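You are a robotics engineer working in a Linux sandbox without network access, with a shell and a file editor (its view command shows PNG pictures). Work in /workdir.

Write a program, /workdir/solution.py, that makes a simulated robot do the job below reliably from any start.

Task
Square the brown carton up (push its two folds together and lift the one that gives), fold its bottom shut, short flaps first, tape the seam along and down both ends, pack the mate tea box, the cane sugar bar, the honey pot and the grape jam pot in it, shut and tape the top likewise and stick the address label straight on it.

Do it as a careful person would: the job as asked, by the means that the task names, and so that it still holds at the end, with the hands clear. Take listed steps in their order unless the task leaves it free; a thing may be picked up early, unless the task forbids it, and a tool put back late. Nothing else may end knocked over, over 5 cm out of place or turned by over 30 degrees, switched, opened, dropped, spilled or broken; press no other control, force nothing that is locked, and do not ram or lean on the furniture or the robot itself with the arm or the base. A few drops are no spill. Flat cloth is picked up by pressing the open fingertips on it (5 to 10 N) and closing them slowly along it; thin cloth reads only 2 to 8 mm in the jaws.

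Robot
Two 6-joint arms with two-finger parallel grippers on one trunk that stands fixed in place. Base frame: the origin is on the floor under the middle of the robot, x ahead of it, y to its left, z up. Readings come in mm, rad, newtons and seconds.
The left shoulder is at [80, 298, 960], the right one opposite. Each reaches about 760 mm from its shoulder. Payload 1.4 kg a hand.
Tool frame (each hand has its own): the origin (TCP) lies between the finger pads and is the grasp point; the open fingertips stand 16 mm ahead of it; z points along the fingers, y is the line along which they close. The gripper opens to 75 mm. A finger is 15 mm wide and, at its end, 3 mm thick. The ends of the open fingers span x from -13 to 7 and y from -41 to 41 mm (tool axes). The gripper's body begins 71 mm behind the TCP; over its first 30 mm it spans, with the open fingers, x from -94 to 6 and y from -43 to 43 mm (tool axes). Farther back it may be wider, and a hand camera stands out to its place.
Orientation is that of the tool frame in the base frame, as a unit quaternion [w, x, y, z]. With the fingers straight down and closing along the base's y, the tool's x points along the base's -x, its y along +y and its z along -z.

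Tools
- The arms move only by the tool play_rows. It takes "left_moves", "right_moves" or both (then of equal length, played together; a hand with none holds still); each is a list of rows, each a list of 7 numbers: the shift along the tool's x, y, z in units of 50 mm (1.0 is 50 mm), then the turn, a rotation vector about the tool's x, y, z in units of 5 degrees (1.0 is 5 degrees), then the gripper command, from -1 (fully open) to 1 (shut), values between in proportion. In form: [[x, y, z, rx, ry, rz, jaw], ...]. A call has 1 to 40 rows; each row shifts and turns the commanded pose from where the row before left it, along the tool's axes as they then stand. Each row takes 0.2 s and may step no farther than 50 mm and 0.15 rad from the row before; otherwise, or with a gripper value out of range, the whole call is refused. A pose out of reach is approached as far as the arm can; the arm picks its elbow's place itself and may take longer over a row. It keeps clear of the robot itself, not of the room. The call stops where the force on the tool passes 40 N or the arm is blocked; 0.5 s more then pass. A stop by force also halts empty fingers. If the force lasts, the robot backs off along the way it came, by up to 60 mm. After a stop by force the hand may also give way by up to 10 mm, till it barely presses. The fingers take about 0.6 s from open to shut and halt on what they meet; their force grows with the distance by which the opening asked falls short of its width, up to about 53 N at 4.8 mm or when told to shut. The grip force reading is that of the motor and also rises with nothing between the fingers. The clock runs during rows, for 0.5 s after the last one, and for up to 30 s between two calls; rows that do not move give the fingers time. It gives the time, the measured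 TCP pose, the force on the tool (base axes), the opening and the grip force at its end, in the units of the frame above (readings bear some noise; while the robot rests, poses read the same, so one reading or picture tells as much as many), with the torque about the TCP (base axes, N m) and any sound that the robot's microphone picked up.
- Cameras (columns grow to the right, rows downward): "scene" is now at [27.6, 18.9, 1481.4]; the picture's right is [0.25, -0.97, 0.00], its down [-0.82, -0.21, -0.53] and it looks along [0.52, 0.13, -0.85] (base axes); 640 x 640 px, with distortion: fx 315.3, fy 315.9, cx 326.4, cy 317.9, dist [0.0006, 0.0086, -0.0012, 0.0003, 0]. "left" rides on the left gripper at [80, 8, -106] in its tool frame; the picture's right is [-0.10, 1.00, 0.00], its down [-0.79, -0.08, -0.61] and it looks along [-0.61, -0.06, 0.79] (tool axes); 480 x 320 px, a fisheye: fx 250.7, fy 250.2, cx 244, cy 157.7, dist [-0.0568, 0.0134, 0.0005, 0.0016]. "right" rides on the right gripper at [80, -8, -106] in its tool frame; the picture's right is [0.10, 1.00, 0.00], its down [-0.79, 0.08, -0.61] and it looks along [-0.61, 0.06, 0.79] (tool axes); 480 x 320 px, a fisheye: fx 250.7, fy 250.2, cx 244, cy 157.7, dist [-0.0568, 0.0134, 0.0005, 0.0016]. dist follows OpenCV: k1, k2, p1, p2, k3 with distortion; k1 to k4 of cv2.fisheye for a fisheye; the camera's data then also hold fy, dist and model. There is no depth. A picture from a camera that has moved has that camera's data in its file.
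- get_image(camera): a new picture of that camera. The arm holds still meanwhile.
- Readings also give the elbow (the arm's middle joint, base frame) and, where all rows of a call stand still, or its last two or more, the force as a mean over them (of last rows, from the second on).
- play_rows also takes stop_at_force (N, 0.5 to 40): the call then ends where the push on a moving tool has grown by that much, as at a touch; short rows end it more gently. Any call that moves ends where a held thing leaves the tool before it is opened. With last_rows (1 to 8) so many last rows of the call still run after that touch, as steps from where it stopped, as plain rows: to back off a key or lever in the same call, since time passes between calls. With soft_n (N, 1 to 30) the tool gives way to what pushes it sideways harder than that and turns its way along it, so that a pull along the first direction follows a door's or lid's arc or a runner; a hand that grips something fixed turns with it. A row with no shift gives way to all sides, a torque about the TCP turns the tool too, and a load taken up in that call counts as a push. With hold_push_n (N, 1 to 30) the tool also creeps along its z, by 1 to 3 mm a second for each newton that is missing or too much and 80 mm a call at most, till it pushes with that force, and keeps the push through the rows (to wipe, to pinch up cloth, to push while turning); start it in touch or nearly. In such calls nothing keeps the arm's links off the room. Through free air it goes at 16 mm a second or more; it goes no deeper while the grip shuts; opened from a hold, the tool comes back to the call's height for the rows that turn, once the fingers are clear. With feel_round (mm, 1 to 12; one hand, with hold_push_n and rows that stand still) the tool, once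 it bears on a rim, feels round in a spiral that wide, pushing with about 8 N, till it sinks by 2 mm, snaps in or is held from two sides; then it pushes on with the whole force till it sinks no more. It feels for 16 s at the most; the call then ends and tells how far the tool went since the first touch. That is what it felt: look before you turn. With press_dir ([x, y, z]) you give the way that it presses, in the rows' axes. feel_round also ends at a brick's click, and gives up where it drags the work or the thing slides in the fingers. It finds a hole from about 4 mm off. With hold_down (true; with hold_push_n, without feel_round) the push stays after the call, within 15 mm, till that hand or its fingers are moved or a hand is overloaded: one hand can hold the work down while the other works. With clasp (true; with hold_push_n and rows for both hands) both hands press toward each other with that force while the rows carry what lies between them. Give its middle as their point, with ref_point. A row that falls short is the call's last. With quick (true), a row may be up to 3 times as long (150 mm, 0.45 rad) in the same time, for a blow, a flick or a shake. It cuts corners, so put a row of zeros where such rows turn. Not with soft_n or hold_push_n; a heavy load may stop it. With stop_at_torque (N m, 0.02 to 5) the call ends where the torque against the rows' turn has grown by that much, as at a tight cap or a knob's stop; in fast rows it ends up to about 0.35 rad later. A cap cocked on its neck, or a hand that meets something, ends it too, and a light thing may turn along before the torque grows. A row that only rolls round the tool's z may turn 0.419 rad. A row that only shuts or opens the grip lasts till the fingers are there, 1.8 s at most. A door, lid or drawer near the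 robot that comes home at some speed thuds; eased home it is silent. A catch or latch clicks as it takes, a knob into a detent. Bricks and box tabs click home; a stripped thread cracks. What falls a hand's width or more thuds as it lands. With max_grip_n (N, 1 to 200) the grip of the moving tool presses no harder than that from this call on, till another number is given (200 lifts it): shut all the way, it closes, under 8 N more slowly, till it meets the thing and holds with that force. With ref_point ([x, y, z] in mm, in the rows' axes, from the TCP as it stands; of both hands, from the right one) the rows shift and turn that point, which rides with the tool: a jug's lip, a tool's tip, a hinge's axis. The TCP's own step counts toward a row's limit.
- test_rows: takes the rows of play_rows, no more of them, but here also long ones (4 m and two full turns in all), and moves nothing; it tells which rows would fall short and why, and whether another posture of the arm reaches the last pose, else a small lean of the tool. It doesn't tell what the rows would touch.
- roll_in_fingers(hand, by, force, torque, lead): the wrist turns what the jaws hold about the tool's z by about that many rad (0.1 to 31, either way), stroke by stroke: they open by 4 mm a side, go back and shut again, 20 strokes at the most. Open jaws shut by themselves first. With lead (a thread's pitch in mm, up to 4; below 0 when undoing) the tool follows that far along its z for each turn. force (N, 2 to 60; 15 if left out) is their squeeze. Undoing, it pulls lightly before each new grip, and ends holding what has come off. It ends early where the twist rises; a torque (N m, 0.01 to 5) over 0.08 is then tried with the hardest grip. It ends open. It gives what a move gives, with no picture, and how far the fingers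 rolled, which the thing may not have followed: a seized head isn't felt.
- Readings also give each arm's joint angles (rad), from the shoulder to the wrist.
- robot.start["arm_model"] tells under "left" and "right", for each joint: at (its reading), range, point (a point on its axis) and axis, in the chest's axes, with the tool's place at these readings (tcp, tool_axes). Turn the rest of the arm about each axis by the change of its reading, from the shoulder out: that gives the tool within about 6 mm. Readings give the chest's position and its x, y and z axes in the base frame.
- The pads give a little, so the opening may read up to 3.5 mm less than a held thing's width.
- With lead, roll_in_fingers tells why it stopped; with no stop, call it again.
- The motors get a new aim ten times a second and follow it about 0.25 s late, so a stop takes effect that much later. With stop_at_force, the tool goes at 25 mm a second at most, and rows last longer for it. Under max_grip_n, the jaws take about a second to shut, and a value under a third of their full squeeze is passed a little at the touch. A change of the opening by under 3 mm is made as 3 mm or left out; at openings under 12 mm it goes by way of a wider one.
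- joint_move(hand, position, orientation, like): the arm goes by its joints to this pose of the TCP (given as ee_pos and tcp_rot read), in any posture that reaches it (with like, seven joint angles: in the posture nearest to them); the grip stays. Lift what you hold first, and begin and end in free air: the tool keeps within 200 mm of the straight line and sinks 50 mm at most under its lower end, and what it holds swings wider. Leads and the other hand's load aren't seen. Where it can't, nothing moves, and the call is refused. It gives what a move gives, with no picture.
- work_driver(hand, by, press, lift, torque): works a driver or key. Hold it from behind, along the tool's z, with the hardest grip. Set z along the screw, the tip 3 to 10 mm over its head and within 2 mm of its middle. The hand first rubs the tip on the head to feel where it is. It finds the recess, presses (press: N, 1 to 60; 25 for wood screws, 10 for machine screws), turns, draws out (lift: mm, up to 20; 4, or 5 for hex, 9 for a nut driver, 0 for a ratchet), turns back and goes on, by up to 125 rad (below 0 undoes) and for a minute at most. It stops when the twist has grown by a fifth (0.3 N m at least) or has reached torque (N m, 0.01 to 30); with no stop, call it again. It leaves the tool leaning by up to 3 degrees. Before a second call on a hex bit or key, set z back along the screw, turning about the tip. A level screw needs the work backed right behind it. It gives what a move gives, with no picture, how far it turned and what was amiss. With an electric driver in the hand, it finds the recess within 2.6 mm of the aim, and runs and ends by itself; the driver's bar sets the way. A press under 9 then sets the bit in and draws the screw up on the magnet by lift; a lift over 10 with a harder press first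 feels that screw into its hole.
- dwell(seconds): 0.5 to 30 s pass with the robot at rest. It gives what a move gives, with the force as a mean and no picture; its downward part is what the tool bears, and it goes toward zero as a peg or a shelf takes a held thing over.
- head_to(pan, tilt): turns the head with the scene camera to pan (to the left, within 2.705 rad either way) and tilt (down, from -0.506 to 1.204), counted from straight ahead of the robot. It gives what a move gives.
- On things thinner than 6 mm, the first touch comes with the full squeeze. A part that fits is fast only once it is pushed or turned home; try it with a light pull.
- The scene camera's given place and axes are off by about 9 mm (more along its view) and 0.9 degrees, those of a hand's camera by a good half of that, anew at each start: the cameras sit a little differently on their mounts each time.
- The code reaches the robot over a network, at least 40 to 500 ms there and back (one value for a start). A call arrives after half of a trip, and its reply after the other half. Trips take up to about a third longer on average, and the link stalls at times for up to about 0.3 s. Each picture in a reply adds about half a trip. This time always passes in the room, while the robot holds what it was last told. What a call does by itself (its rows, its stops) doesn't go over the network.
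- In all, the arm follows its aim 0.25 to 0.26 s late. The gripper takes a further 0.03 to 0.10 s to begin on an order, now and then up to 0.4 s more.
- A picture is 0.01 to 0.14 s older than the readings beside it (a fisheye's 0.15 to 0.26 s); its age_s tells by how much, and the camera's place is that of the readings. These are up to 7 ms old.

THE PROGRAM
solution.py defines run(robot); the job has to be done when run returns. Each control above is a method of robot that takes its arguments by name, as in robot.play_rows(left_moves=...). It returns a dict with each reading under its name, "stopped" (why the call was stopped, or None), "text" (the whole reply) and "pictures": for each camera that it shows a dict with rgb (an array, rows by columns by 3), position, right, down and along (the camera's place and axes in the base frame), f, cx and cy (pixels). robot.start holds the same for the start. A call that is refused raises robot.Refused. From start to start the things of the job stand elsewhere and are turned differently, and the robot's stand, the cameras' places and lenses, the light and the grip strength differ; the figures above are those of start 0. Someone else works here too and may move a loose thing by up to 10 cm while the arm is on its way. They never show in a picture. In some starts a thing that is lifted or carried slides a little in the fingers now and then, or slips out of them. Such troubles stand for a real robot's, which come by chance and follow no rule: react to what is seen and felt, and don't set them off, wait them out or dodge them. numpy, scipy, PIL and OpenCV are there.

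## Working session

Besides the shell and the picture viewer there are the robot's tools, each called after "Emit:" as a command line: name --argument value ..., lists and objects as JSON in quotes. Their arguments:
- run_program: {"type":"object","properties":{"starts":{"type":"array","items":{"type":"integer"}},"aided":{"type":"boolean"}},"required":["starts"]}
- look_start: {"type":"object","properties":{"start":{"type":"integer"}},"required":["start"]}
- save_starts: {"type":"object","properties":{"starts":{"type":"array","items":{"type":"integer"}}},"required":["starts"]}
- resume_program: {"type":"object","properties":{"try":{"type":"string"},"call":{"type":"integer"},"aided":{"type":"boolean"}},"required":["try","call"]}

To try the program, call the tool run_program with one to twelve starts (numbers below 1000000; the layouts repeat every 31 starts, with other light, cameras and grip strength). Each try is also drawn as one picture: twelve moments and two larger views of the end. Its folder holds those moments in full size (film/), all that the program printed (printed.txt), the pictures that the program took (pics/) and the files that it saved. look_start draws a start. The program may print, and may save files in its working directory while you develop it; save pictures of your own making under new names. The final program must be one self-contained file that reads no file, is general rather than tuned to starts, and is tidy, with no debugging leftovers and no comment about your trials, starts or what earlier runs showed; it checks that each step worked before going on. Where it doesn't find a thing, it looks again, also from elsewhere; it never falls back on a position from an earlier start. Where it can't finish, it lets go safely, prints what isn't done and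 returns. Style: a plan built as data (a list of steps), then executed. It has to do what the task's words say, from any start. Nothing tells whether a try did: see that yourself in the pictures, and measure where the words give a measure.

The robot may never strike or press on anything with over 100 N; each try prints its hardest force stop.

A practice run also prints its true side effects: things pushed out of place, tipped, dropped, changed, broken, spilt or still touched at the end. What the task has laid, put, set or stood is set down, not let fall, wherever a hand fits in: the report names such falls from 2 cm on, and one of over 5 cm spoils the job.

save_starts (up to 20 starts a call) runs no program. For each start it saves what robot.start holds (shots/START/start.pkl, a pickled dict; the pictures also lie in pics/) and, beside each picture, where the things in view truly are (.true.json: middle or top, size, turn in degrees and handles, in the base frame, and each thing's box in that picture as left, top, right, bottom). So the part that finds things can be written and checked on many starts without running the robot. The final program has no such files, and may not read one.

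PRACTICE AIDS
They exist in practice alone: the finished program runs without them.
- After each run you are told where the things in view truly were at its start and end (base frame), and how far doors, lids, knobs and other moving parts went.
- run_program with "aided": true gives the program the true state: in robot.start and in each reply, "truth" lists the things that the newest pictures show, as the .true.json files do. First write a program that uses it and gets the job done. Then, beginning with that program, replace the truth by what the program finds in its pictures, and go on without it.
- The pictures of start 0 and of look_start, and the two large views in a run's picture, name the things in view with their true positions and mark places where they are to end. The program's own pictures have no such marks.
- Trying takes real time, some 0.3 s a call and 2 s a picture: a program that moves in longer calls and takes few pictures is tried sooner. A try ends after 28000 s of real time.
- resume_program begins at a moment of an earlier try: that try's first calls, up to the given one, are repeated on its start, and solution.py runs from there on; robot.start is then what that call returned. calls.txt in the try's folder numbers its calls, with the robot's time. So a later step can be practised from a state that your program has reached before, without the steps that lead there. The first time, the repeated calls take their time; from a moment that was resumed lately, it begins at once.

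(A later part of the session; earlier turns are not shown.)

```bash
cd /workdir; cat src/30_motion.py src/40_things.py
```

```text
# ---------------------------------------------------------------- motion


class Trouble(Exception):
    """A step did not work."""


class Arms:
    """Moves the two arms along paths of true joint angles, and keeps the aims that the motors were last given."""

    def __init__(self, robot):
        self.robot, self.reply = robot, robot.start
        self.aim = {hand: self.read(hand) for hand in HANDS}
        self.asked = {hand: min(self.opening(hand), FULL_OPENING) for hand in HANDS}
        self.load = {hand: None for hand in HANDS}
        self.adrift = {hand: False for hand in HANDS}

    def call(self, name, **arguments):
        reply = getattr(self.robot, name)(**arguments)
        if "left_ee_pos" in reply:
            self.reply = reply
        return reply

    def read(self, hand):
        w, x, y, z = self.reply[hand + "_tcp_rot"]
        axes = Rotation.from_quat([x, y, z, w]).as_matrix()
        return inverse(hand, self.reply[hand + "_ee_pos"] + SHIFT[hand], axes, at=0)[0]

    def pose(self, hand):
        return forward(hand, self.joints(hand))

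    def tip(self, hand, at=TIP):
        point, axes = self.pose(hand)
        return point + axes @ at

    def opening(self, hand):
        return self.reply[hand + "_gripper_width"]

    def joints(self, hand):
        return self.read(hand) + misreading(hand, self.read(hand))

    def aimed(self, hand):
        return self.aim[hand] + misreading(hand, self.aim[hand])

    def balls(self, hand, q=None):
        q = self.joints(hand) if q is None else q
        return Balls(*body(hand, q, self.opening(hand), self.extra(hand)))

    def extra(self, hand):
        return self.load[hand] and self.load[hand].balls

    def bearing_load(self, hand, q):
        load = self.load[hand]
        return q if load is None else loaded(hand, q, Z * load.weight, load.centre)

    def push(self, hand, at=TIP):
        """The force that the tool puts on its work, from how far the soft joints lag their aim."""
        q = self.joints(hand)
        torque = STIFFNESS * (self.aimed(hand) - self.bearing_load(hand, q))
        lever = jacobian(hand, q, self.tip(hand, at))[:3].T
        return np.linalg.lstsq(lever / FRICTION[:, None], torque / FRICTION, rcond=None)[0]

    def play(self, paths, pace=30, **options):
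        """Plays joint paths of equal length, at most `pace` mm a row."""
        paths = {hand: np.vstack([self.aim[hand]] + [within_reach(hand, self.bearing_load(hand, q)) - misreading(hand, q)
                                                     for q in np.atleast_2d(path)]) for hand, path in paths.items()}
        counts = np.max([rows_needed(hand, path, pace) for hand, path in paths.items()], axis=0)
        aims = {hand: np.vstack([np.linspace(a, b, n + 1)[1:] for a, b, n in zip(path, path[1:], counts)])
                for hand, path in paths.items()}
        for first in range(0, counts.sum(), 40):
            part = {hand: aims[hand][first:first + 40] for hand in aims}
            reply = self.call("play_rows", **{hand + "_moves": self.rows(hand, part[hand]) for hand in part}, **options)
            short = any(hand + " hand out of reach, approached as far as the arm can" in reply for hand in part)
            if reply["stopped"] or short:
                for hand in part:
                    self.aim[hand] = self.read(hand)
                    self.adrift[hand] |= short and not reply["stopped"]
                raise Trouble("an arm was stopped on its way")

    def anchor(self, hand):
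        """After rows that fell short the robot's aim is unknown; a joint move in free air sets it anew."""
        self.aim[hand], self.adrift[hand] = self.read(hand), False
        self.call("joint_move", hand=hand, position=list(self.reply[hand + "_ee_pos"]),
                  orientation=list(self.reply[hand + "_tcp_rot"]), like=list(self.reply[hand + "_joint angles"]))

    def rows(self, hand, aims):
        rows = []
        for aim in aims:
            (last_point, last_axes), (point, axes) = forward(hand, self.aim[hand]), forward(hand, aim)
            rows.append([*(last_axes.T @ (point - last_point) / 50).tolist(),
                         *(to_rotvec(last_axes.T @ axes) / (5 * DEG)).tolist(),
                         float(1 - 2 * self.asked[hand] / FULL_OPENING)])
            self.aim[hand] = aim
        return rows

    def grip(self, opening, *hands, **options):
        self.asked.update(dict.fromkeys(hands, opening))
        self.call("play_rows", **{hand + "_moves": self.rows(hand, [self.aim[hand]] * 4) for hand in hands}, **options)

    def settle(self, goals, within=1.5, at=TIP):
        """Friction leaves a soft arm off its aim; this aims beyond until the point `at` is where the postures put it."""
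        for _ in range(4):
            ways = {hand: place_of(hand, q, at) - self.tip(hand, at) for hand, q in goals.items()}
            if max(map(norm, ways.values())) < within:
                break
            self.play({hand: self.unloaded(hand, self.aimed(hand)) + np.clip(q - self.joints(hand), -0.04, 0.04) * 0.8
                       for hand, q in goals.items()}, 8)

    def unloaded(self, hand, q):
        return 2 * q - self.bearing_load(hand, q)

    def relax(self, *hands):
        self.play({hand: self.joints(hand) for hand in hands}, pace=12)

    def shift(self, ways, pace=15):
        """Moves the fingertips of each hand straight from where they are."""
        parts = np.linspace(0, 1, int(max(map(norm, ways.values())) / 20) + 2)[1:]
        self.play({hand: [backed(hand, self.joints(hand), by * part) for part in parts] for hand, by in ways.items()}, pace)

    def travel(self, hand, goal, obstacles, opening=None, pace=45):
        """Takes one arm through free air to a posture, round the obstacles and the other arm."""
        if opening is not None:
            self.asked[hand] = opening
        if self.adrift[hand]:
            self.anchor(hand)
        obstacles = obstacles + [self.balls(OTHER[hand])]
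        widest = max(self.asked[hand], self.opening(hand))
        self.play({hand: route(hand, self.joints(hand), goal, widest, obstacles, self.extra(hand))}, pace)

    def park(self, hand, obstacles):
        if np.abs(self.aimed(hand) - parked(hand)).max() > 0.1:
            self.travel(hand, parked(hand), obstacles)

    def begin(self, starts, obstacles, opening=None):
        """Brings the hands to these postures; an arm that is in the way, or has no posture, is parked first."""
        def room(hand):
            return clearance(hand, starts[hand], FULL_OPENING, [self.balls(OTHER[hand])], self.extra(hand))

        hands = sorted(starts, key=room, reverse=True)
        if len(hands) == 1 or room(hands[0]) < 30:
            self.park(OTHER[hands[0]], obstacles)
        for hand in hands:
            self.travel(hand, starts[hand], obstacles, opening)


def rows_needed(hand, path, pace):
    points, axes = forward(hand, np.linspace(path[:-1], path[1:], 9))
    shift = 8 * norm(np.diff(points, axis=0)).max(0)
    turn = 8 * norm(np.diff(axes, axis=0).reshape(8, -1, 9)).max(0) / np.sqrt(2)
    sweep = np.abs(np.diff(path, axis=0)).max(1)
    return np.ceil(np.maximum(shift / pace, np.maximum(turn, sweep) / min(0.12, pace * 0.004)) + 1e-6).astype(int)


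def parked(hand):
    return inverse(hand, vec(260, 440 * SIDE[hand], 1030), pointing(35 * SIDE[hand], 15))[0]


def route(hand, start, goal, opening, obstacles, extra):
    """The cheapest chain of straight joint moves; the links between candidates are checked only when needed."""
    nodes = [start, goal]
    for end in (start, goal):
        point, axes = forward(hand, end)
        inward = unit((arm_base(hand) - point) * vec(1, 1, 0))
        for away in (Z, -axes[:, 2], unit(Z + inward), unit(Z - axes[:, 2])):
            for far in (60, 130, 220):
                nodes.append(within_reach(hand, inverse(hand, point + away * far, axes, at=0)[0]))
    random = np.random.default_rng(0)
    between = start + (goal - start) * random.uniform(0, 1, (60, 1))
    nodes += list(within_reach(hand, between + random.normal(vec(0, -0.5, 0, 0, 0, 0), 0.4, (60, 6))))
    nodes = np.array(nodes)
    gaps = clearance(hand, nodes, opening, obstacles, extra)
    usable = gaps > 15
    usable[:2] = True
    nodes, ends = nodes[usable], gaps[:2]
    length = norm((nodes[:, None] - nodes[None]) * vec(450, 450, 350, 200, 200, 120))
    cost, known = length + 30, np.eye(len(nodes), dtype=bool)
    for _ in range(300):
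        before = dijkstra(cost, indices=0, return_predecessors=True)[1]
        chain = [1]
        while chain[0]:
            chain.insert(0, before[chain[0]])
        fresh = [(a, b) for a, b in zip(chain, chain[1:]) if not known[a, b]]
        if not fresh:
            break
        for a, b in fresh:
            q = np.linspace(nodes[a], nodes[b], int(length[a, b] / 16) + 3)
            wanted = np.full(len(q), 30.0)
            for end, gap in zip((start, goal), ends):
                wanted = np.minimum(wanted, gap - 1 + 0.15 * norm(forward(hand, q)[0] - forward(hand, end)[0]))
            lack = np.maximum(0, wanted - clearance(hand, q, opening, obstacles, extra))
            cost[a, b] = cost[b, a] = length[a, b] + 30 + lack.max() ** 2 * 4 + lack.sum() * 3
            known[a, b] = known[b, a] = True
    return nodes[chain[1:]]


# ---------------------------------------------------------------- the things of the job

TABLE = 740.0
LENGTH, WIDTH, HEIGHT, FLAP, CARD = 224.0, 154.0, 101.0, 75.0, 4.0
GOODS = {"tea": (95, 52, 42), "sugar": (80, 48, 36), "honey": (52, 52, 46), "jam": (52, 52, 46)}
POTS = ("honey", "jam")


def solids(name, pose):
    """The obstacles that a thing makes at this x, y and yaw."""
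    axes = rot_z(pose[2])

    def at(x, y, z):
        return vec(*pose[:2], TABLE) + axes @ vec(x, y, z)

    if name in POTS:
        return [Can(at(0, 0, 23), 26, 46)]
    if name in GOODS:
        return [Box(at(0, 0, GOODS[name][2] / 2), GOODS[name], axes)]
    return {"label": [Box(at(26, 0, 37), (118, 120, 75), axes), Box(at(0, 0, 74), (114, 76, 2), axes)],
            "gun": [Can(at(0, 0, 29), 53, 58), Box(at(-121, -32, 24), (122, 24, 48), axes),
                    Box(at(-60, -30, 29), (50, 50, 58), axes), Box(at(85, -32, 28), (100, 28, 56), axes @ rot_z(-38))],
            "leaflet": [Box(at(92, 0, 120), (50, 430, 330), axes @ rot_y(30))]}[name]


class Carton:
    """The carton: its middle, its axes (x along the long walls, z through the ends) and its corner angle.

    Flap angles count from open (0) to shut (90), for the ends +z and -z and the walls +x, -x, +y and -y."""

    def __init__(self, centre, axes, upper=(0, 0, 0, 0), lower=(0, 0, 0, 0), corner=90):
        self.centre, self.axes, self.corner = np.asarray(centre, float), axes, corner
        self.upper, self.lower = list(upper), list(lower)

    def but(self, **changes):
        return Carton(**{**vars(self), **changes})

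    def folded(self, angles):
        """The same carton with the upper flaps of this dict at their angles."""
        return self.but(upper=[angles.get(index, angle) for index, angle in enumerate(self.upper)])

    def place(self, x=0.0, y=0.0, z=0.0):
        return self.centre + np.stack(np.broadcast_arrays(x, y, z), -1) @ self.axes.T

    def wall(self, index):
        """Middle, outward normal and width of a wall."""
        sign, across = (1, -1)[index % 2], self.axes @ heading(self.corner)
        if index < 2:
            return self.centre + sign * self.axes[:, 0] * LENGTH / 2, sign * np.cross(across, self.axes[:, 2]), WIDTH
        return self.centre + sign * across * WIDTH / 2, sign * self.axes[:, 1], LENGTH

    def flap(self, index, angle, end=1):
        """Middle of the hinge, direction from it to the free edge and outward normal of a flap."""
        middle, normal, _ = self.wall(index)
        up, cos, sin = self.axes[:, 2] * end, np.cos(angle * DEG), np.sin(angle * DEG)
        return middle + up * (HEIGHT / 2 - CARD * (index < 2)), up * cos - normal * sin, normal * cos + up * sin

    def boxes(self, work=(), skip=(), by=TIPS):
        """The panels as obstacles. Walls are numbered 0 to 3, upper flaps 4 to 7 and lower flaps 8 to 11."""
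        parts = []
        for index in range(4):
            middle, normal, width = self.wall(index)
            parts.append((middle, normal, self.axes[:, 2], width + CARD, HEIGHT))
        for end, angles in ((1, self.upper), (-1, self.lower)):
            for index, angle in enumerate(angles):
                hinge, along, normal = self.flap(index, angle, end)
                parts.append((hinge + along * FLAP / 2, normal, along, self.wall(index)[2] - 6, FLAP))
        return [Box(middle, (CARD, width, length), np.column_stack([normal, np.cross(along, normal), along]),
                    by * (k in work)) for k, (middle, normal, along, width, length) in enumerate(parts) if k not in skip]

    def outline(self):
        """Points along the edges of all panels."""
        along = np.linspace(-1, 1, 7)
        rim = np.array([(0, a, b) for a in along for b in (-1, 1)] + [(0, a, 0) for a in (-1, 0, 1)])
        return np.vstack([box.centre + rim * box.half @ box.axes.T for box in self.boxes()])

    def room(self, things):
        points = self.outline()
        return min(thing.distance(points).min() for thing in things)

    def rested(self, above=0.0):
        return self.but(centre=self.centre + Z * (TABLE + CARD / 2 + above - self.outline()[:, 2].min()))


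def lying(front, yaw, corner):
    """The carton on the long wall whose middle is at `front`. Its end +z is the bottom."""
    axes = rot_z(yaw) @ rot_x(90)
    return Carton(vec(*front[:2], TABLE + CARD / 2) + axes @ heading(corner) * WIDTH / 2, axes, corner=corner)


def standing(x, y, yaw, **state):
    return Carton(vec(x, y, 0), rot_z(yaw), **state).rested()


def carried(first, last, above=15.0):
    """The states of the carton as it is lifted, turned and set down again."""
    turn = to_rotvec(last.axes @ first.axes.T)
    steps = int(max(norm(turn) / (18 * DEG), norm(last.centre - first.centre) / 60, 1)) + 2
    return [first] + [first.but(centre=first.centre + (last.centre - first.centre) * part,
                                axes=from_rotvec(turn * part) @ first.axes).rested(above)
                      for part in np.linspace(0, 1, steps)] + [last]
```

```bash
cd /workdir; cat src/60_plans.py src/62_gun_plans.py
```

```text
# ---------------------------------------------------------------- ways of handling the carton

FLOOR = [Box((750, 0, TABLE - 40), (940, 1500, 80), work=TIPS)]
UNKNOWN_ROOM = [Box((750, 0, TABLE), (940, 1500, 160)), Box((900, 0, 870), (440, 1000, 280))]


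def worst(paths):
    return max(path.strain for path in paths)


def effort(paths):
    return sum(path.strain + path.cost for path in paths)


def tight(gap, roomy=25):
    """The strain of a carried thing that passes another at this distance."""
    return strain(90, gap, roomy)


def hands_for(first, second):
    """Which of two places each hand takes: the left one takes that which lies farther to the left."""
    return dict(zip(HANDS, (0, 1) if first[1] > second[1] else (1, 0)))


def pinch_stations(cartons, index, obstacles, tilts, places, skip=()):
    """Stations for a hand that holds one upper flap through these states of the carton."""
    tilt, roll, place = grid(tilts, (0, 180), places)
    stations = []
    for carton in cartons:
        hinge, along, normal = carton.flap(index, carton.upper[index])
        edge = np.cross(normal, along)
        stations.append((hinge + along * 50 + edge * place[:, None],
                         np.column_stack([edge, normal, along]) @ pointing(0, tilt, 0, roll),
                         obstacles + carton.boxes(skip=skip), abs(tilt) / 200 + abs(place) / 200))
    return stations


def way_out(path, position, carton, index, far=60):
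    """The posture from which a hand slides on to the flap that it pinches at this position of its path."""
    q = path.q[position]
    return backed(path.hand, q, unit(carton.flap(index, carton.upper[index])[1] - forward(path.hand, q)[1][:, 2]) * far)


SQUARING = (2, 2, 2, 24, 45, 62, 76, 90, 106, 122, 100, 80)


def squaring_paths(flat, obstacles, slide, stopper):
    """One hand stops the first fold while the other lifts the second; half open, the carton slides on by `slide`."""
    front, along, yaw = flat.wall(3)[0], flat.axes[:, 0], bearing(flat.axes[:, 0])
    corners = np.maximum(SQUARING, flat.corner)
    peaks = np.maximum.accumulate(corners)
    states = [lying(front + along * slide * max(0, peak - 62) / 60, yaw, corner) for peak, corner in zip(peaks, corners)]
    lean, roll, more = grid(range(-45, 46, 15), (90, 270), (-20, -10, 0, 10))
    dislike = abs(lean) / 100 + abs(more) / 20
    options = []
    for offset in (0, -30, 30):
        stations = {hand: [] for hand in HANDS}
        for step, (carton, peak) in enumerate(zip(states, peaks)):
            gap, high = {0: (12, 75), 1: (12, 0), len(states) - 1: (20, 12)}.get(step, (0, 0))
            aside, raised = carton.axes[:, 2] * offset + Z * high, min(1, carton.corner / 90) ** 2
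            first = carton.wall(3)[0] - along * (LENGTH / 2 + gap + 3) + aside + Z * 14 * (peak > 50)
            second = carton.wall(0)[0] + carton.axes @ heading(carton.corner) * (WIDTH / 2 - 28 * raised) + aside + Z
            second += along * (gap + max(0, 28 * raised * np.cos(carton.corner * DEG)))
            panels = lying(carton.wall(3)[0], yaw, min(carton.corner, 102)).boxes(work=range(12), by=FINGERS)
            stations[stopper].append((first, pointing(yaw, np.clip(peak - 58, 34, 50) + more, lean, roll),
                                      FLOOR + obstacles + panels, dislike))
            stations[OTHER[stopper]].append((second, pointing(yaw + 180, 30 - carton.corner / 12 + more, lean, roll),
                                             FLOOR + obstacles + carton.boxes(work=range(12), by=FINGERS), dislike))
        paths = pair_paths(stations, roomy=14)
        options.append((effort(paths.values()) + abs(offset) / 100, paths))
    cost, paths = min(options, key=lambda option: option[0])
    return cost + tight(min(carton.room(obstacles) for carton in states[4:]) + 3), paths, states


def carrying_path(tube, goal, obstacles, flaps, above):
    """One hand pinches one of these flaps and carries the carton to its goal."""
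    states = carried(tube, goal.but(corner=tube.corner), above)
    options = []
    for index in flaps:
        places = range(-90, 91, 30) if index > 1 else (-50, -25, 0, 25, 50)
        stations = pinch_stations(states, index, FLOOR + obstacles, range(-90, 91, 10), places)
        options += [(Path(hand, stations, 36, rigid=True, roomy=14), index) for hand in HANDS]
    path, index = min(options, key=lambda option: effort(option[:1]))
    return effort([path]) + tight(min(carton.room(obstacles) for carton in states[2:]) + 3), path, index, states


def facing_flaps(carton, pair):
    """The short (0) or long (1) flap that each hand works on."""
    return {hand: 2 * pair + k for hand, k in hands_for(carton.wall(2 * pair)[0], carton.wall(2 * pair + 1)[0]).items()}


def shaping_paths(states, obstacles):
    """Each hand pinches a long flap, and together they take the carton through these states."""
    flaps = facing_flaps(states[-1], 1)
    stations = {hand: pinch_stations(states, flaps[hand], FLOOR + obstacles, range(-45, 46, 15), (-80, -40, 0, 40, 80))
                for hand in HANDS}
    paths = pair_paths(stations, opening=36, rigid=True, roomy=16)
    return effort(paths.values()) + tight(min(carton.room(obstacles) for carton in states[1:]) + 3), paths, states


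def slid(first, last):
    """The states of the standing carton as it slides from one place to another."""
    yaw, swing = bearing(first.axes[:, 0]), wrap(bearing(last.axes[:, 0]) - bearing(first.axes[:, 0]), 180)
    steps = int(max(abs(swing) / 18, norm(last.centre - first.centre) / 60, abs(last.corner - first.corner) / 22)) + 2
    return [first.but(centre=first.centre + (last.centre - first.centre) * vec(part, part, 0), axes=rot_z(yaw + swing * part),
                      corner=first.corner + (last.corner - first.corner) * part) for part in np.linspace(0, 1, steps)[1:]]


def short_flap_paths(carton, obstacles, deepest):
    """Both hands push the short flaps in, each with the pad of its outer finger."""
    angles = [0, 0] + list(np.linspace(15, deepest, 9))
    gaps = [0, 10] + [0] * 9
    flaps, stations = facing_flaps(carton, 0), {}
    tilt, lean, roll = grid(range(-30, 41, 10), range(-30, 31, 10), (90, 270))
    for hand, index in flaps.items():
        inward = -carton.wall(index)[1]
        axes = pointing(bearing(inward), tilt, lean, roll)
        ahead = axes[:, :, 1] * np.sign(axes[:, :, 1] @ inward)[:, None] * 22
        stations[hand] = []
        for step, (angle, gap) in enumerate(zip(angles, gaps)):
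            now = carton.folded({0: angle, 1: angle})
            hinge, along, normal = now.flap(index, angle)
            point = hinge + along * 58 + normal * (2 + gap) if step else hinge + along * 100 + normal * 14
            stations[hand].append((point + ahead, axes, obstacles + now.boxes(skip=[4 + index]),
                                   (lean / 20) ** 2 * 0.2 + ((tilt - angle / 4) / 20) ** 2 * 0.3))
    paths = pair_paths(stations, opening=44, roomy=10)
    for hand, path in paths.items():
        path.pushing = np.array([loaded(hand, q, -2 * carton.flap(flaps[hand], angle)[2] * (angle > 0))
                                 for q, angle in zip(path.q, angles)])
    return effort(paths.values()), paths


FIRST_FLAP = (0, 15, 30, 42, 50, 60, 68)
SECOND_FLAP = ((0, 30, 0), (0, 8, 0), (3, 0, 4), (12, 0, 7), (25, 0, 6), (40, 0, 4), (55, 0, 4), (70, 0, 4), (85, 0, 4),
               (92, 0, 6))


def long_flap_paths(carton, obstacles):
    """One hand turns the first long flap while the other keeps both short ones down and then pushes the second."""
    turner, helper, first, second = "left", "right", 2, 3
    away, level = carton.wall(second)[1], carton.folded({0: 90, 1: 90})
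    lean, swing = grid((0, -8, -16), (-10, 0, 10))
    axes = pointing(bearing(-carton.axes[:, 0]) + swing, 46, lean, 180)
    point = carton.place(-63, -swing, HEIGHT / 2 - 10)
    bridge = Path(helper, [(point + away * aside + Z * high, axes, obstacles, abs(lean + 8) / 30 + abs(swing) / 15)
                           for aside, high in ((0, 110), (0, 35), (0, 0), (20, 0), (30, 110))], 10, rigid=True)
    stations = []
    for step, angle in enumerate(FIRST_FLAP):
        near = [bridge.balls(3)] if step < 4 else []
        near += [level.folded({second: a}).boxes()[4 + second] for a in (20, 40, 60, 80)] * (step == 4)
        now = level.folded({first: angle, second: 90 * (step > 4)})
        stations += pinch_stations([now], first, obstacles + near, range(50, 81, 5), (-95, -85),
                                   skip=[4 + first])
    turn = Path(turner, stations, 6, rigid=True, roomy=10)
    tilt, lean, roll, place = grid((30, 45, 60), range(-45, 46, 15), range(0, 360, 45), range(-60, 61, 30))
    axes, stations = pointing(bearing(-away), tilt, lean, roll), []
    for angle, gap, _ in SECOND_FLAP:
        now = level.folded({first: 50, second: angle})
        hinge, along, normal = now.flap(second, angle)
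        point = hinge + along * 62 + normal * (2 + gap) + carton.axes[:, 0] * place[:, None]
        stations.append((touching(point, normal, axes), axes, obstacles + [turn.balls(4)] + now.boxes(work=[4 + second]),
                         (lean / 30) ** 2 * 0.2 + ((tilt - 45) / 20) ** 2 * 0.3 + abs(place) / 200))
    push = Path(helper, stations, 0, rigid=True, roomy=10)
    return effort([bridge, turn, push]), bridge, turn, push


def cheapest(options, good, tries=99):
    """The first plan that costs no more than `good`, else the best of those tried."""
    best = None
    for _, plan in zip(range(tries), options):
        best = plan if best is None or plan[0] < best[0] else best
        if best[0] <= good:
            break
    return best


def sound(plan, what):
    if plan[0] > 20:
        raise Trouble(f"there is no room or reach to {what}")
    return plan[1:]


def closing_places(things, lower, near):
    """Places where the flaps can be folded, the roomiest and nearest first."""
    places = [standing(x, y, yaw, lower=[lower] * 4) for x, y, yaw in
              zip(*grid(range(420, 501, 20), range(-70, 111, 30), (-64, -72)))]
    return sorted(places, key=lambda place: tight(place.room(things), 70) + norm((place.centre - near)[:2]) / 400
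                  + norm(place.centre[:2] - vec(460, -10)) / 200)


def standing_plan(tube, things):
    """Stands the lying tube bottom up, if possible where its flaps can be folded."""
    goals = closing_places(things, 0, tube.centre)[:12:3] + [standing(*tube.centre[:2], bearing(tube.axes[:, 0]))]
    return cheapest((carrying_path(tube, goal, things, [2], 15) for goal in goals), 3)


def dragging_plan(tube, things):
    """Drags the lying tube round until the left hand can stand it up."""
    places = [tube.but(centre=vec(x, y, tube.centre[2]), axes=rot_z(bearing(vec(x, y, 0) - arm_base("left")) - by) @ rot_x(90))
              for x, y, by in zip(*grid(range(450, 601, 30), range(-150, 61, 30), (14, 24)))]
    places.sort(key=lambda place: tight(place.room(things), 50) + norm(place.centre - tube.centre) / 150
                + norm(place.axes - tube.axes).sum() / 3)

    def plan(place):
        cost, *rest = carrying_path(tube, place, things, [0, 1], 2)
        return (cost + (cost < 20 and standing_plan(place, things)[0] / 2), *rest)

    return cheapest(map(plan, places), 4, 14)
# ---------------------------------------------------------------- ways of handling the tape gun
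# The gun's frame has its origin in the roller, x away from the handle and y toward the roll.

ROLLER, HUB = 12.0, vec(-115, 55, 0)
GUN_BALLS = np.array([(*(HUB + heading(angle) * 30 + Z * side), 24) for angle in range(0, 360, 60) for side in (-6, 6)]
                     + [(x, 24.5, 0, 16) for x in range(-285, -180, 25)] + [(-50, 18, z, 14) for z in (-14, 14)])
END = LENGTH / 2 + CARD / 2
TOP = HEIGHT / 2 + CARD
TAIL = 58.0


class GunGrip:
    """How the right hand holds the gun: the hand's axes in the gun's frame, and the gun's parts in the hand's."""

    weight = 4.6

    def __init__(self, along, tilt, roll):
        self.tip, self.axes = vec(along, 24.5, -16), pointing(0, tilt, 0, roll)
        self.at, self.centre = self.in_hand(vec(0, 0, 0)), self.in_hand(vec(-128, 45, 0))
        self.balls = np.column_stack([self.in_hand(GUN_BALLS[:, :3]), GUN_BALLS[:, 3]])

    def in_hand(self, points):
        return (points - self.tip) @ self.axes + TIP


CARRYING_GRIP, TAPING_GRIP = GunGrip(-205, 15, 0), GunGrip(-192, 10, 180)


def gun_axes(carton, pitch):
    """The gun upright over the seam, its roller lower than its handle by `pitch`."""
    return rot_z(bearing(carton.axes[:, 0])) @ rot_y(pitch) @ rot_x(90)


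STROKE = ((END + 55, TOP + 45, 80), (END + 45, TOP - TAIL, 86), (END + ROLLER, TOP - TAIL, 86), (END + ROLLER, TOP, 86),
          (END - 10, TOP + ROLLER, 80), (40, TOP + ROLLER, 80), (-40, TOP + ROLLER, 50), (-END + 10, TOP + ROLLER, 38),
          (-END - 2 * ROLLER, TOP, 35), (-END - ROLLER, TOP - TAIL, 35), (-END - ROLLER, TOP - TAIL, 65),
          (-END - 40, TOP + 40, 55))


def taping_paths(carton, obstacles):
    """The gun's stroke, the left hand's hold across the seam at its start, and its hold beside it at its end."""
    shut, grip = carton.folded(dict.fromkeys(range(4), 90)), TAPING_GRIP
    near, more = obstacles + shut.boxes(work=range(4, 8)), vec(-8, -4, 0, 4, 8)
    stroke = Path("right", [(shut.place(x, 0, z), gun_axes(shut, pitch + more) @ grip.axes, near, abs(more) / 10)
                            for x, z, pitch in STROKE], 22, grip.at, grip.balls, stride=50, roomy=10)
    tilt, roll = grid((10, 20, 30, 40), (0, 180))
    axes, clear = pointing(bearing(shut.axes[:, 0]), tilt, 0, roll), [stroke.balls(step) for step in range(6)]
    across = Path("left", [(shut.place(-78, 0, TOP + high), axes, near + clear, abs(tilt - 30) / 30)
                           for high in (85, 45, 20, 2)], FULL_OPENING, rigid=True, roomy=30)
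    tilt, lean, roll, place = grid(range(0, 46, 15), range(-45, 1, 15), range(-135, 181, 45), range(-30, 71, 25))
    axes, clear = pointing(bearing(shut.axes[:, 0]), tilt, lean, roll), [stroke.balls(step) for step in range(7, 11)]
    beside = Path("left", [(shut.place(place, 50, TOP + high), axes, near + clear, abs(lean) / 100 + tilt / 150)
                           for high in (45, 2)], 0, rigid=True, roomy=35)
    return effort([stroke, across, beside]), stroke, across, beside
```

```bash
cd /workdir; cat src/70_job.py src/55_eyes.py; cat dev/harness.py dev/all.py dev/mk.sh dev/res.py dev/o.sh dev/lib.py
```

```text
# ---------------------------------------------------------------- the job


class Job:
    """The steps of the job. Each looks at how things stand, does what is missing and checks it."""

    def __init__(self, arms, eyes):
        self.arms, self.eyes = arms, eyes
        self.poses, self.carton = {}, None

    def around(self, *skip):
        return [solid for name, pose in self.poses.items() if name not in skip for solid in solids(name, pose)]

    def everything(self, *skip):
        return FLOOR + self.around(*skip) + (self.carton.boxes() if self.carton else [])

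    def park(self):
        for hand in sorted(HANDS, key=lambda hand: -self.arms.tip(hand)[2]):
            self.arms.park(hand, self.everything())

    def look_at_carton(self, expected=None):
        self.carton = expected or self.carton
        self.park()
        self.carton = self.eyes.carton(self.carton)
        return self.carton

    def find_all(self, view):
        found = {name: look.find(view, *WORK_AREA) for name, look in LOOKS.items()}
        log("found", *["%s %.2f" % (name, shown) for name, (_, shown) in found.items()])
        poses = {name: pose for name, (pose, _) in found.items()}
        x, y, yaw = poses["flat"] = right_way_round(view, poses["flat"])
        self.poses = {name: pose for name, pose in poses.items() if name != "flat"} | {"leaflet": find_leaflet(view)}
        self.carton = lying(vec(x, y, 0) - heading(yaw) * WIDTH / 2, yaw, 2)
        return poses

    def survey(self):
        arms, eyes = self.arms, self.eyes
        for hand in HANDS:
            arms.park(hand, UNKNOWN_ROOM)
        arms.call("head_to", **HEAD)
        views = [eyes.raw("scene")]
        poses = self.find_all(views[0])
        for hand in HANDS:
            for posture in SURVEY_POSTURES[hand]:
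                arms.travel(hand, vec(*posture) * DEG, self.everything())
                views.append(eyes.raw(hand))
            arms.park(hand, self.everything())
        log("calibrated", eyes.calibrate(views, {name: poses[name] for name in LANDMARKS}))
        self.find_all(eyes.look())

    def pinch(self, *hands):
        self.arms.grip(0, *hands)
        if min(map(self.arms.opening, hands)) < 1:
            raise Trouble("the fingers missed the flap")

    def square_up(self):
        arms, flat, things = self.arms, self.carton, self.around()
        plans = (squaring_paths(flat, things, slide, "left") for slide in (145, 100, 50))
        paths, states = sound(cheapest(plans, 2), "square the carton up")
        stopper, lifter = "left", "right"

        def squeezing(step, force):
            carton = states[step]
            diagonal = unit(carton.axes @ (X * LENGTH + heading(carton.corner) * WIDTH))
            down = Z * (2 + force / 4) * (step < 5)
            return {stopper: loaded(stopper, paths[stopper].q[step], diagonal * vec(force, force, 0) - down),
                    lifter: loaded(lifter, paths[lifter].q[step] + trim * (step < 3), -diagonal * force)}

        def gives(force):
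            span = norm(arms.tip(stopper) - arms.tip(lifter))
            arms.play(squeezing(3, force), 10)
            log("squeeze", force, round(span - norm(arms.tip(stopper) - arms.tip(lifter)), 1), arms.tip(lifter)[2].round())
            return span - norm(arms.tip(stopper) - arms.tip(lifter)) > 3.5

        arms.begin({hand: path.q[0] for hand, path in paths.items()}, self.everything(), 0)
        arms.play({hand: path.q[1] for hand, path in paths.items()}, 12)
        arms.settle({lifter: paths[lifter].q[1]})
        trim = arms.aimed(lifter) - paths[lifter].q[1]
        for step, force in ((2, 1), (2, 6), (3, 7)):
            arms.play(squeezing(step, force), 7)
        note("lifted")
        opened = flat.corner > 8 or any(map(gives, range(9, 28, 2)))
        rest = [squeezing(step, force) for step, force in enumerate((6, 4, 3, 3, 3, 3, 0, 0), 4)]
        for both in rest if opened else (squeezing(3, 3), squeezing(2, 0), squeezing(1, 0)):
            arms.play(both, 9)
        along = flat.axes[:, 0]
        arms.shift({stopper: Z * 70 - along * 20, lifter: Z * 70 + along * 15})
        if self.look_at_carton(states[-1]).corner < 55:
            raise Trouble("the carton fell flat again")

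    def carry(self, path, index, states):
        arms, hand = self.arms, path.hand
        arms.begin({hand: way_out(path, 0, states[0], index)}, self.everything(), 48)
        arms.play({hand: path.q[0]}, 12)
        self.pinch(hand)
        note("pinched")
        arms.play({hand: [loaded(hand, q, Z * 1.3) for q in path.q[1:-1]]}, 14)
        note("carried")
        arms.play({hand: loaded(hand, path.q[-1], -Z)}, 6)
        note("down")
        arms.relax(hand)
        arms.grip(40, hand)
        arms.play({hand: way_out(path, -1, states[-1], index)}, 12)
        self.look_at_carton(states[-1])

    def stand_bottom_up(self):
        plan = standing_plan(self.carton, self.around())
        if plan[0] > 3.5:
            self.carry(*sound(dragging_plan(self.carton, self.around()), "turn the carton"))
            plan = standing_plan(self.carton, self.around())
        self.carry(*sound(plan, "stand the carton up"))
        if self.carton.axes[2, 2] < 0.95:
            raise Trouble("the carton does not stand")

    def reshape(self, paths, states):
        arms, flaps = self.arms, facing_flaps(states[-1], 1)
        arms.begin({hand: way_out(paths[hand], 0, states[0], flaps[hand]) for hand in HANDS}, self.everything(), 44)
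        arms.play({hand: paths[hand].q[0] for hand in HANDS}, 12)
        self.pinch(*HANDS)
        for step in range(1, len(states)):
            arms.play({hand: paths[hand].q[step] for hand in HANDS}, 12)
            note("shape", states[step].corner)
        arms.relax(*HANDS)
        arms.grip(40, *HANDS)
        arms.play({hand: way_out(paths[hand], -1, states[-1], flaps[hand]) for hand in HANDS}, 12)
        self.look_at_carton(states[-1])

    def true_up(self):
        """Card springs back, so the corners are bent well past square before the carton is left square."""
        tube, things = self.carton, self.around()

        def through(bent, goal):
            bent = bent.but(corner=152)
            return shaping_paths([tube] + slid(tube, bent) + slid(bent, goal.but(corner=88)), things)

        goal = self.closing_place()
        self.reshape(*sound(cheapest((through(bent, goal) for bent in (goal, tube)), 4), "true the carton up"))

    def closing_place(self):
        things = self.around()
        places = closing_places(things, 90 * (self.carton.centre[2] < 830), self.carton.centre)
        plans = ((long_flap_paths(place, FLOOR + things)[0] + tight(place.room(things)), place) for place in places)
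        return sound(cheapest(plans, 3.5, 12), "fold the flaps")[0]

    def fold_short_flaps(self):
        arms, carton = self.arms, self.carton
        paths, = sound(short_flap_paths(carton, FLOOR + self.around(), 135), "fold the short flaps")
        arms.begin({hand: paths[hand].q[0] for hand in HANDS}, self.everything(), 44)
        arms.play({hand: paths[hand].pushing[1:] for hand in HANDS}, 10)
        note("short")
        arms.play({hand: paths[hand].q[-2:3:-1] for hand in HANDS}, 10)
        arms.shift(dict.fromkeys(HANDS, Z * 75))
        if min(self.look_at_carton(carton.folded({0: 78, 1: 78})).upper[:2]) < 60:
            raise Trouble("a short flap stands open")

    def fold_long_flaps(self):
        arms, carton = self.arms, self.carton
        bridge, turn, push = sound(long_flap_paths(carton, FLOOR + self.around()), "fold the long flaps")
        away = carton.wall(3)[1]

        def turning(step, force=vec(0, 0, -8)):
            return loaded("left", turn.q[step], force)

        arms.begin({"left": way_out(turn, 0, carton, 2)}, self.everything(), 44)
        arms.play({"left": turn.q[0]}, 12)
        self.pinch("left")
        arms.travel("right", bridge.q[0], self.everything(), 10)
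        arms.play({"right": [bridge.q[1]] + [loaded("right", q, -Z * 4, vec(-45, 0, -30)) for q in bridge.q[2:4]]}, 10)
        note("bridge")
        arms.play({"left": [turning(step) for step in range(4)]}, 8)
        note("42")
        arms.play({"right": bridge.q[4]}, 12)
        arms.play({"left": turning(4)}, 8)
        note("50")
        self.carton = carton.folded({0: 90, 1: 90, 2: 50})
        arms.travel("right", push.q[0], self.everything(), 0)
        arms.play({"right": push.q[1]}, 10)
        pushes = [loaded("right", q, -carton.flap(3, max(0, angle - 15 * (angle < 80)))[2] * force)
                  for q, (angle, _, force) in zip(push.q, SECOND_FLAP)]
        holds = [turning(4, away * 0.8 * force * np.cos(angle * DEG) - Z * 8) for angle, _, force in SECOND_FLAP]
        arms.play({"right": pushes[2:], "left": holds[2:]}, 8)
        note("second")
        arms.play({"left": [turning(5, -Z * 3), turning(6, -Z * 3)]}, 8)
        note("68")
        arms.play({"left": [turn.q[5], turn.q[4], turn.q[3]]}, 8)
        arms.play({"right": [push.q[7], push.q[6], backed("right", push.q[5], Z * 20), backed("right", push.q[5], Z * 70)]}, 10)
        note("off")
        self.turn = turn
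# ---------------------------------------------------------------- looking

HEAD = {"pan": 0.0, "tilt": 1.05}
SURVEY_POSTURES = {
    "left": ((17, 24, 118, 16, -58, -52), (-21, 47, 64, 65, -61, -36), (-46, 45, 58, 68, 25, -91),
             (-15, 38, 67, 73, 1, 6), (-57, 51, 64, 68, 34, 101), (0, -29, 156, 15, -17, 106)),
    "right": ((-22, 24, 109, 51, 55, 92), (31, -16, 149, -14, 28, 105), (53, 19, 98, 62, -31, 51),
              (18, 29, 86, 48, -4, -35), (34, 41, 70, 78, -12, -100), (75, 32, 104, 30, -64, -98))}
CAMERA_SPREAD = {"scene": vec(7, 6, 9, 0.55, 0.55, 0.55), **dict.fromkeys(HANDS, vec(4.5, 3.5, 6, 0.3, 0.3, 0.3))}
JOINT_SPREAD, VIEW_SPREAD = vec(0.45, 0.35, 0.5, 2.7, 1.8, 2.5), vec(1.2, 1.2, 1.2, 0.2, 0.2, 0.2)
LANDMARKS = ("flat", "honey", "jam", "label", "tea", "sugar")


class Eyes:
    """Takes pictures and knows how far off the cameras sit on their mounts."""

    def __init__(self, arms):
        self.arms, self.errors, self.mounts = arms, {camera: np.zeros(6) for camera in CAMERA_SPREAD}, {}
        for hand in HANDS:
            view, (point, axes) = View(arms.reply["pictures"][hand]), forward(hand, arms.read(hand))
            self.mounts[hand] = axes.T @ (view.position - point), axes.T @ view.axes

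    def corrected(self, view):
        if view.camera == "scene":
            return view.moved(self.errors["scene"])
        point, axes = forward(view.camera, view.joints + misreading(view.camera, view.joints))
        other, (place, attitude), error = copy.copy(view), self.mounts[view.camera], self.errors[view.camera]
        other.position, other.axes = point + axes @ (place + error[:3]), axes @ from_rotvec(error[3:] * DEG) @ attitude
        return other

    def raw(self, camera):
        view = View(self.arms.call("get_image", camera=camera)["pictures"][camera])
        view.camera = camera
        if camera in HANDS:
            axes = view.axes @ self.mounts[camera][1].T
            view.joints = inverse(camera, view.position + SHIFT[camera] - axes @ self.mounts[camera][0], axes, at=0)[0]
        view.tones = tones_of(self.corrected(view), [self.arms.balls(hand) for hand in HANDS])
        view.shades = np.where(np.isnan(view.tones), np.nan, view.rgb / 100).astype(np.float32)
        return view

    def look(self, camera="scene"):
        return self.corrected(self.raw(camera))

    def calibrate(self, views, poses):
        """Finds the joints' offsets and the cameras' errors with which all views agree on where the things are."""
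        def model(numbers):
            sixes, places = numbers[:-3 * len(poses)].reshape(-1, 6), numbers[-3 * len(poses):].reshape(-1, 3)
            self.errors = dict(zip(CAMERA_SPREAD, sixes))
            for hand, offset in zip(HANDS, sixes[3:]):
                set_offset(hand, offset * DEG)
            seen = [self.corrected(view).moved(change) for view, change in zip(views, [np.zeros(6), *sixes[5:]])]
            return [(seen[k], image, placed(edges, places[n])) for k, n, image, edges in sights]

        spread = np.concatenate([*CAMERA_SPREAD.values(), *[JOINT_SPREAD] * 2, *[VIEW_SPREAD] * (len(views) - 1)])
        numbers = start = np.r_[spread * 0, np.ravel(list(poses.values()))]
        for rough, reaches in ((True, (32, 22, 14, 9, 6, 4)), (False, (3, 2))):
            sights = [(k, n, LOOKS[name].image(view) if rough else view.shades, LOOKS[name].outline(view, pose))
                      for k, view in enumerate(views) for n, (name, pose) in enumerate(poses.items())
                      if name == "flat" or not np.isnan(sample(view.tones, view.project(vec(*pose[:2], TABLE)))).any()]
            numbers, trust = refine(model, start, np.r_[spread, (40, 40, 5) * len(poses)], reaches, first=numbers)
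        model(numbers)
        self.debug = numbers, trust, model
        return trust.mean()

    def carton(self, expected):
        carton, shown = fit_carton(self.look(), expected)
        if shown < 0.6:
            raise Trouble("the carton is not to be seen as it should stand")
        return carton


# ---- dev harness (not in the final program)
import pickle, sys, time
np.set_printoptions(precision=1,suppress=True,linewidth=170)
OUT=open('out.txt','w')
def log(*a): print(*a,file=OUT,flush=True)
class Spy:
    def __init__(s,robot):
        s.r=robot; s.start=robot.start; s.T={}; s.n=0; s.calls=[]; s.arms=None; s.snap=None; s.note(robot.start)
        if 'RESUME' in globals(): s.n=RESUME['n']; s.T=RESUME['T']; s.start=dict(RESUME['reply'])
    def note(s,r):
        for t in r.get('truth',[]): s.T[t['name'].replace('brown carton ','')]=dict(t,n=s.n)
    def __getattr__(s,name):
        def f(**kw):
            r=getattr(s.r,name)(**kw); s.n+=1; s.note(r); a=s.arms
            last=r if 'left_ee_pos' in r else a.reply
            s.calls.append(dict(n=s.n,name=name,kw=kw if name!='play_rows' else list(kw),T=dict(s.T),pictures=r.get('pictures'),truth=r.get('truth'),aim=dict(a.aim),asked=dict(a.asked),
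                reply={k:v for k,v in last.items() if k not in('text','pictures','truth')},snap=s.snap and s.snap()))
            if r.get('stopped'): log('#%d STOP'%s.n,r['stopped'][:200])
            for k in r:
                if 'out of reach' in k: log('#%d SHORT'%s.n,k[:5],r[k][:120])
            return r
        return f
    def save(s): pickle.dump(dict(start=s.r.start,log=s.calls),open('log.pkl','wb'))
def angles(T):
    return ' '.join(''.join(w[0] for w in k.split()[:2])+':%d'%round(v['now']) for k,v in sorted(T.items(),key=lambda kv:kv[0].split()[1:2]+[kv[0]]) if 'now' in v and abs(v['now'])>=1 and k not in('back wall','left wall'))
def state(say='',*hands):
    c=SPY.T.get('brown carton'); a=SPY.arms
    log('#%d'%SPY.n,say,angles(SPY.T),c and (*map(int,c['centre']),int(c['yaw']),c['tilt']),*['%s%s F%s'%(h[0],a.tip(h).round().astype(int),a.push(h)) for h in hands])
def pic(c): return SPY.arms.call('get_image',camera=c)['pictures'][c]
def true_carton(T=None):
    """z axis: toward the bottom flaps, or up when it stands; from the newest truth of any parts"""
    T=T or SPY.T; fl={k:v for k,v in T.items() if k.endswith('flap')}; new=max(v.get('n',0) for v in fl.values())
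    from scipy.optimize import least_squares
    idx={'right':0,'left':1,'back':2,'front':3}
    th=max([(T[k].get('n',0),abs(180*(k[0]=='b')-T[k]['now'])) for k in ('right wall','left wall','back wall') if k in T])[1]
    def build(p):
        ang=lambda e:[T.get('%s %s flap'%(n,e),{'now':0})['now'] for n in idx]
        return Carton(p[:3],from_rotvec(p[3:]),ang('bottom'),ang('top'),th)
    def res(p):
        c=build(p); r=[]
        for k,v in T.items():
            w=k.split(); wt=1 if v.get('n',0)>=new else 1e-3
            if k=='brown carton': r+=list((c.wall(3)[0]-v['centre'])*wt)
            elif w[-1]=='wall': r+=list((c.wall(idx[w[0]])[0]-v['centre'])*wt)
            elif w[-1]=='flap':
                h,d,n=c.flap(idx[w[0]],v['now'],1 if w[1]=='bottom' else -1); r+=list((h-v['pivot'])*wt)+list((h+d*37.5-v['centre'])*wt)
        return np.array(r)
    s=min((least_squares(res,np.r_[450,0,830,to_rotvec(rot_z(y)@rot_x(r))]) for y in (-80,10,100) for r in (0,90,170)),key=lambda s:s.cost)
    c=build(s.x)
    if c.axes[2,2]<-.7: c=Carton(c.centre,c.axes*vec(1,-1,-1),[c.lower[i] for i in (0,1,3,2)],[c.upper[i] for i in (0,1,3,2)],180-th)
    return c
def cs(c): return 'C%s yaw %.0f up %s corner %.0f U%s L%s'%(c.centre.round().astype(int),bearing(c.axes[:,0]),(c.axes[:,2]*57.3).round().astype(int),c.corner,np.round(c.upper).astype(int),np.round(c.lower).astype(int))
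def see(say='',*hands):
    pic('scene'); a=SPY.arms; c=true_carton(); log('#%d'%SPY.n,say,cs(c),*['%s%s F%s'%(h[0],a.tip(h).round().astype(int),a.push(h)) for h in hands]); return c
def true_obstacles(skip=()):
    o=[Box((700,0,700),(800,1400,80))]
    for n,t in SPY.T.items():
        if 'size' in t and 'centre' in t and n!='brown carton' and n not in skip: o.append(Box(t['centre'],t['size'],rot_z(t['yaw'])))
    return o
NOTES=True
def note(say,*more):
    if not NOTES: return
    if not SPY.T: return
    pic('scene'); a=SPY.arms
    log('#%d'%SPY.n,say,*[round(float(m),1) if isinstance(m,(float,np.floating)) else m for m in more],cs(like(true_carton(),JOB.carton)),*['%s%s F%s'%(h[0],a.tip(h).round().astype(int),a.push(h).round().astype(int)) for h in HANDS if np.abs(a.aimed(h)-parked(h)).max()>.1],a.reply.get('heard',''))
def like(c,e):
    if e is None: return c
    if c.axes[:,2]@e.axes[:,2]<-.5 and abs(c.axes[2,2])<.7: c=Carton(c.centre,c.axes*vec(1,-1,-1),[c.lower[i] for i in (0,1,3,2)],[c.upper[i] for i in (0,1,3,2)],180-c.corner)
    if c.axes[:,0]@e.axes[:,0]<0: c=Carton(c.centre,c.axes*vec(-1,-1,1),[c.upper[i] for i in (1,0,3,2)],[c.lower[i] for i in (1,0,3,2)],c.corner)
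    return c
TN={'tea':'mate tea box','sugar':'cane sugar bar','honey':'honey pot','jam':'grape jam pot','label':'address label','gun':'red tape gun'}
def tru(T):
    return {k:vec(*(T[n]['centre']+rot_z(T[n]['yaw'])@vec(28,9.5,0)*(k=='gun'))[:2],T[n]['yaw']+90*(k=='label')) for k,n in TN.items() if n in T}
def perr(k,p,t): d=p-t; d[2]=wrap(d[2],{'gun':360,'label':360,'honey':.01,'jam':.01}.get(k,180)); return d
def errs():
    t=tru(SPY.T); log('err',*['%s%s'%(k[:2],perr(k,p,t[k]).round().astype(int)) for k,p in JOB.poses.items() if k in t])
def cerr(c):
    if not SPY.T: return ''
    t=like(true_carton(),c); return 'ERR %s %.0f %.0f %s'%((c.centre-t.centre).round().astype(int),wrap(bearing(c.axes[:,0])-bearing(t.axes[:,0])),c.corner-t.corner,np.round(vec(*c.upper)-t.upper).astype(int))
_fit=fit_carton
def fit_carton(view,e):
    c,q=_fit(view,e); SPY.calls[-1]['expected']=freeze(e); log('#%d'%SPY.n,'LOOK %.2f'%q,cs(c),cerr(c)); return c,q
def snap():
    import base64; return base64.b64encode(pickle.dumps({k:freeze(v) for k,v in vars(JOB).items() if k not in('arms','eyes')}|{'_load':freeze(JOB.arms.load),'_cal':(dict(OFFSET),JOB.eyes.errors,JOB.eyes.mounts)})).decode()
def freeze(v):
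    if isinstance(v,dict): return {k:freeze(x) for k,x in v.items()}
    if isinstance(v,(list,tuple)): return [freeze(x) for x in v]
    if type(v).__name__ in globals() and hasattr(v,'__dict__'): return {'__c':type(v).__name__,**freeze(vars(v))}
    return v
def thaw(v):
    if isinstance(v,list): return [thaw(x) for x in v]
        d={k:thaw(x) for k,x in v.items() if k!='__c'}
        if '__c' not in v: return d
        o=object.__new__(globals()[v['__c']]); o.__dict__.update(d); return o
    return v
def do(*names):
    for n in names:
        n,*arg=n.split(); t=time.process_time(); getattr(JOB,n)(*arg); SPY.calls[-1]['snap']=snap(); log('== #%d'%SPY.n,n,*arg,'done t=%d cpu %d'%(SPY.arms.reply['time_s'],time.process_time()-t))
def dev_run(robot,main):
    global SPY,JOB
    SPY=Spy(robot); a=Arms(SPY); SPY.arms=a; JOB=Job(a,Eyes(a) if 'RESUME' not in globals() else object.__new__(Eyes)); JOB.eyes.arms=a; SPY.snap=snap
    if 'RESUME' in globals():
        a.aim={h:np.array(v) for h,v in RESUME['aim'].items()}; a.asked=RESUME['asked']
        if RESUME['snap']:
            import base64; d=thaw(pickle.loads(base64.b64decode(RESUME['snap']))); a.load=d.pop('_load'); off,JOB.eyes.errors,JOB.eyes.mounts=d.pop('_cal'); [set_offset(h,off[h]) for h in HANDS]; vars(JOB).update(d)
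    try: main(a)
    except Exception:
        import traceback; log("CRASH",repr(sys.exc_info()[1]),[(f.name,f.lineno) for f in traceback.extract_tb(sys.exc_info()[2])][-4:]); print('CRASH')
    finally: SPY.save()
def run(robot): dev_run(robot,main)
def main(a):
    do('survey','square_up','stand_bottom_up','true_up','fold_short_flaps','fold_long_flaps')
#!/bin/bash
# mk.sh files... : src + harness + files + stdin -> solution.py
cd /workdir; (cat src/*.py dev/harness.py "$@"; cat) > solution.py; python3 -m py_compile solution.py; date +%T
#!/usr/bin/env python3
"""res.py try call -> python source restoring the commanded state"""
import sys,pickle,glob,numpy as np
n,*st=sys.argv[1].split('_'); t=glob.glob(f'/workdir/runs/{int(n):03d}_'+('start'+st[0]+'*' if st else '*'))[0]; L=pickle.load(open(t+'/log.pkl','rb'))
e=[x for x in L['log'] if x['n']==int(sys.argv[2])][0]
if 'cmd' in e: e.update(aim=e['cmd'],asked={h:(1-j)*37.5 for h,j in e['jaw'].items()},reply=e['last'])
print('RESUME=',repr(dict(n=e['n'],aim={h:v.tolist() for h,v in e['aim'].items()},asked={h:float(v) for h,v in e['asked'].items()},reply=e['reply'],T=e['T'],snap=e.get('snap'))))
#!/bin/bash
# o.sh [nruns] [lines] [grep]
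cd /workdir; for P in $(ls -dt runs/* | head -n ${1:-1} | sort); do echo "--- $P"; grep -v '^found' $P/out.txt | grep -E "${3:-.}" | sed -E 's/ L\[[^]]*\]//; s/ +/ /g; s/\[ /[/g' | cut -c1-${W:-170} | tail -n ${2:-60}; done
import glob,pickle,numpy as np
np.set_printoptions(precision=1,suppress=True,linewidth=170)
exec(''.join(open(f).read() for f in sorted(glob.glob('/workdir/src/*.py'))))
def LOG(n): return pickle.load(open(glob.glob('/workdir/runs/%03d_*'%n)[0]+'/log.pkl','rb'))
def Q(r,h): return np.delete(r[h+'_joint angles'],2)
import json,time
def truth(i):
    T={}
    for c in ['scene','left','right']:
        for t in json.load(open(f'/workdir/shots/{i}/pics/000_{c}.true.json'))['things']: T.setdefault(t['name'],t)
    return T
TN={'tea':'mate tea box','sugar':'cane sugar bar','honey':'honey pot','jam':'grape jam pot','label':'address label','gun':'red tape gun'}
def layout(i):
    """flat carton, poses"""
    T=truth(i); P={k:vec(*(T[n]['centre']+rot_z(T[n]['yaw'])@vec(32,9.5,0)*(k=='gun'))[:2],T[n]['yaw']+90*(k=='label')) for k,n in TN.items() if n in T}
    P.update({k:vec(*v) for k,v in json.load(open('/workdir/dev/extra.json')).get(str(i),{}).items() if k not in P})
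    t=T['brown carton inside']; R=rot_z(t['yaw']); return lying(np.array(t['top'])+R@vec(0,44.5,0),t['yaw'],2),P
def around(P,*skip): return [s for k,p in P.items() if k not in skip for s in solids(k,p)]
def POSE(r,h):
    w,x,y,z=r[h+'_tcp_rot']; return np.array(r[h+'_ee_pos'],float),Rotation.from_quat([x,y,z,w]).as_matrix()
def Q(r,h): return inverse(h,*POSE(r,h),at=0)[0]
def RUN(n,s=None): return pickle.load(open(glob.glob('/workdir/runs/%03d_start%s'%(n,'*' if s is None else s))[0]+'/log.pkl','rb'))['log']
def dump(n,s,first,last,hands=HANDS):
    for e in RUN(n,s):
        if first<=e['n']<=last and e['name']!='get_image':
            r=e['reply']; o='#%d t%.0f'%(e['n'],r['time_s'])
            for h in hands:
                p,R=POSE(r,h); ap,aR=e['aim'][h]
                o+=' | %s tip%s aim%s F%s z%s w%.0f'%(h[0],(p+R@TIP).round().astype(int),(ap+aR@TIP-p-R@TIP).round().astype(int),np.round(r[h+'_ft_force']).astype(int),(R[:,2]*10).round().astype(int),r[h+'_gripper_width'])
            print(o,r.get('heard',''))
```

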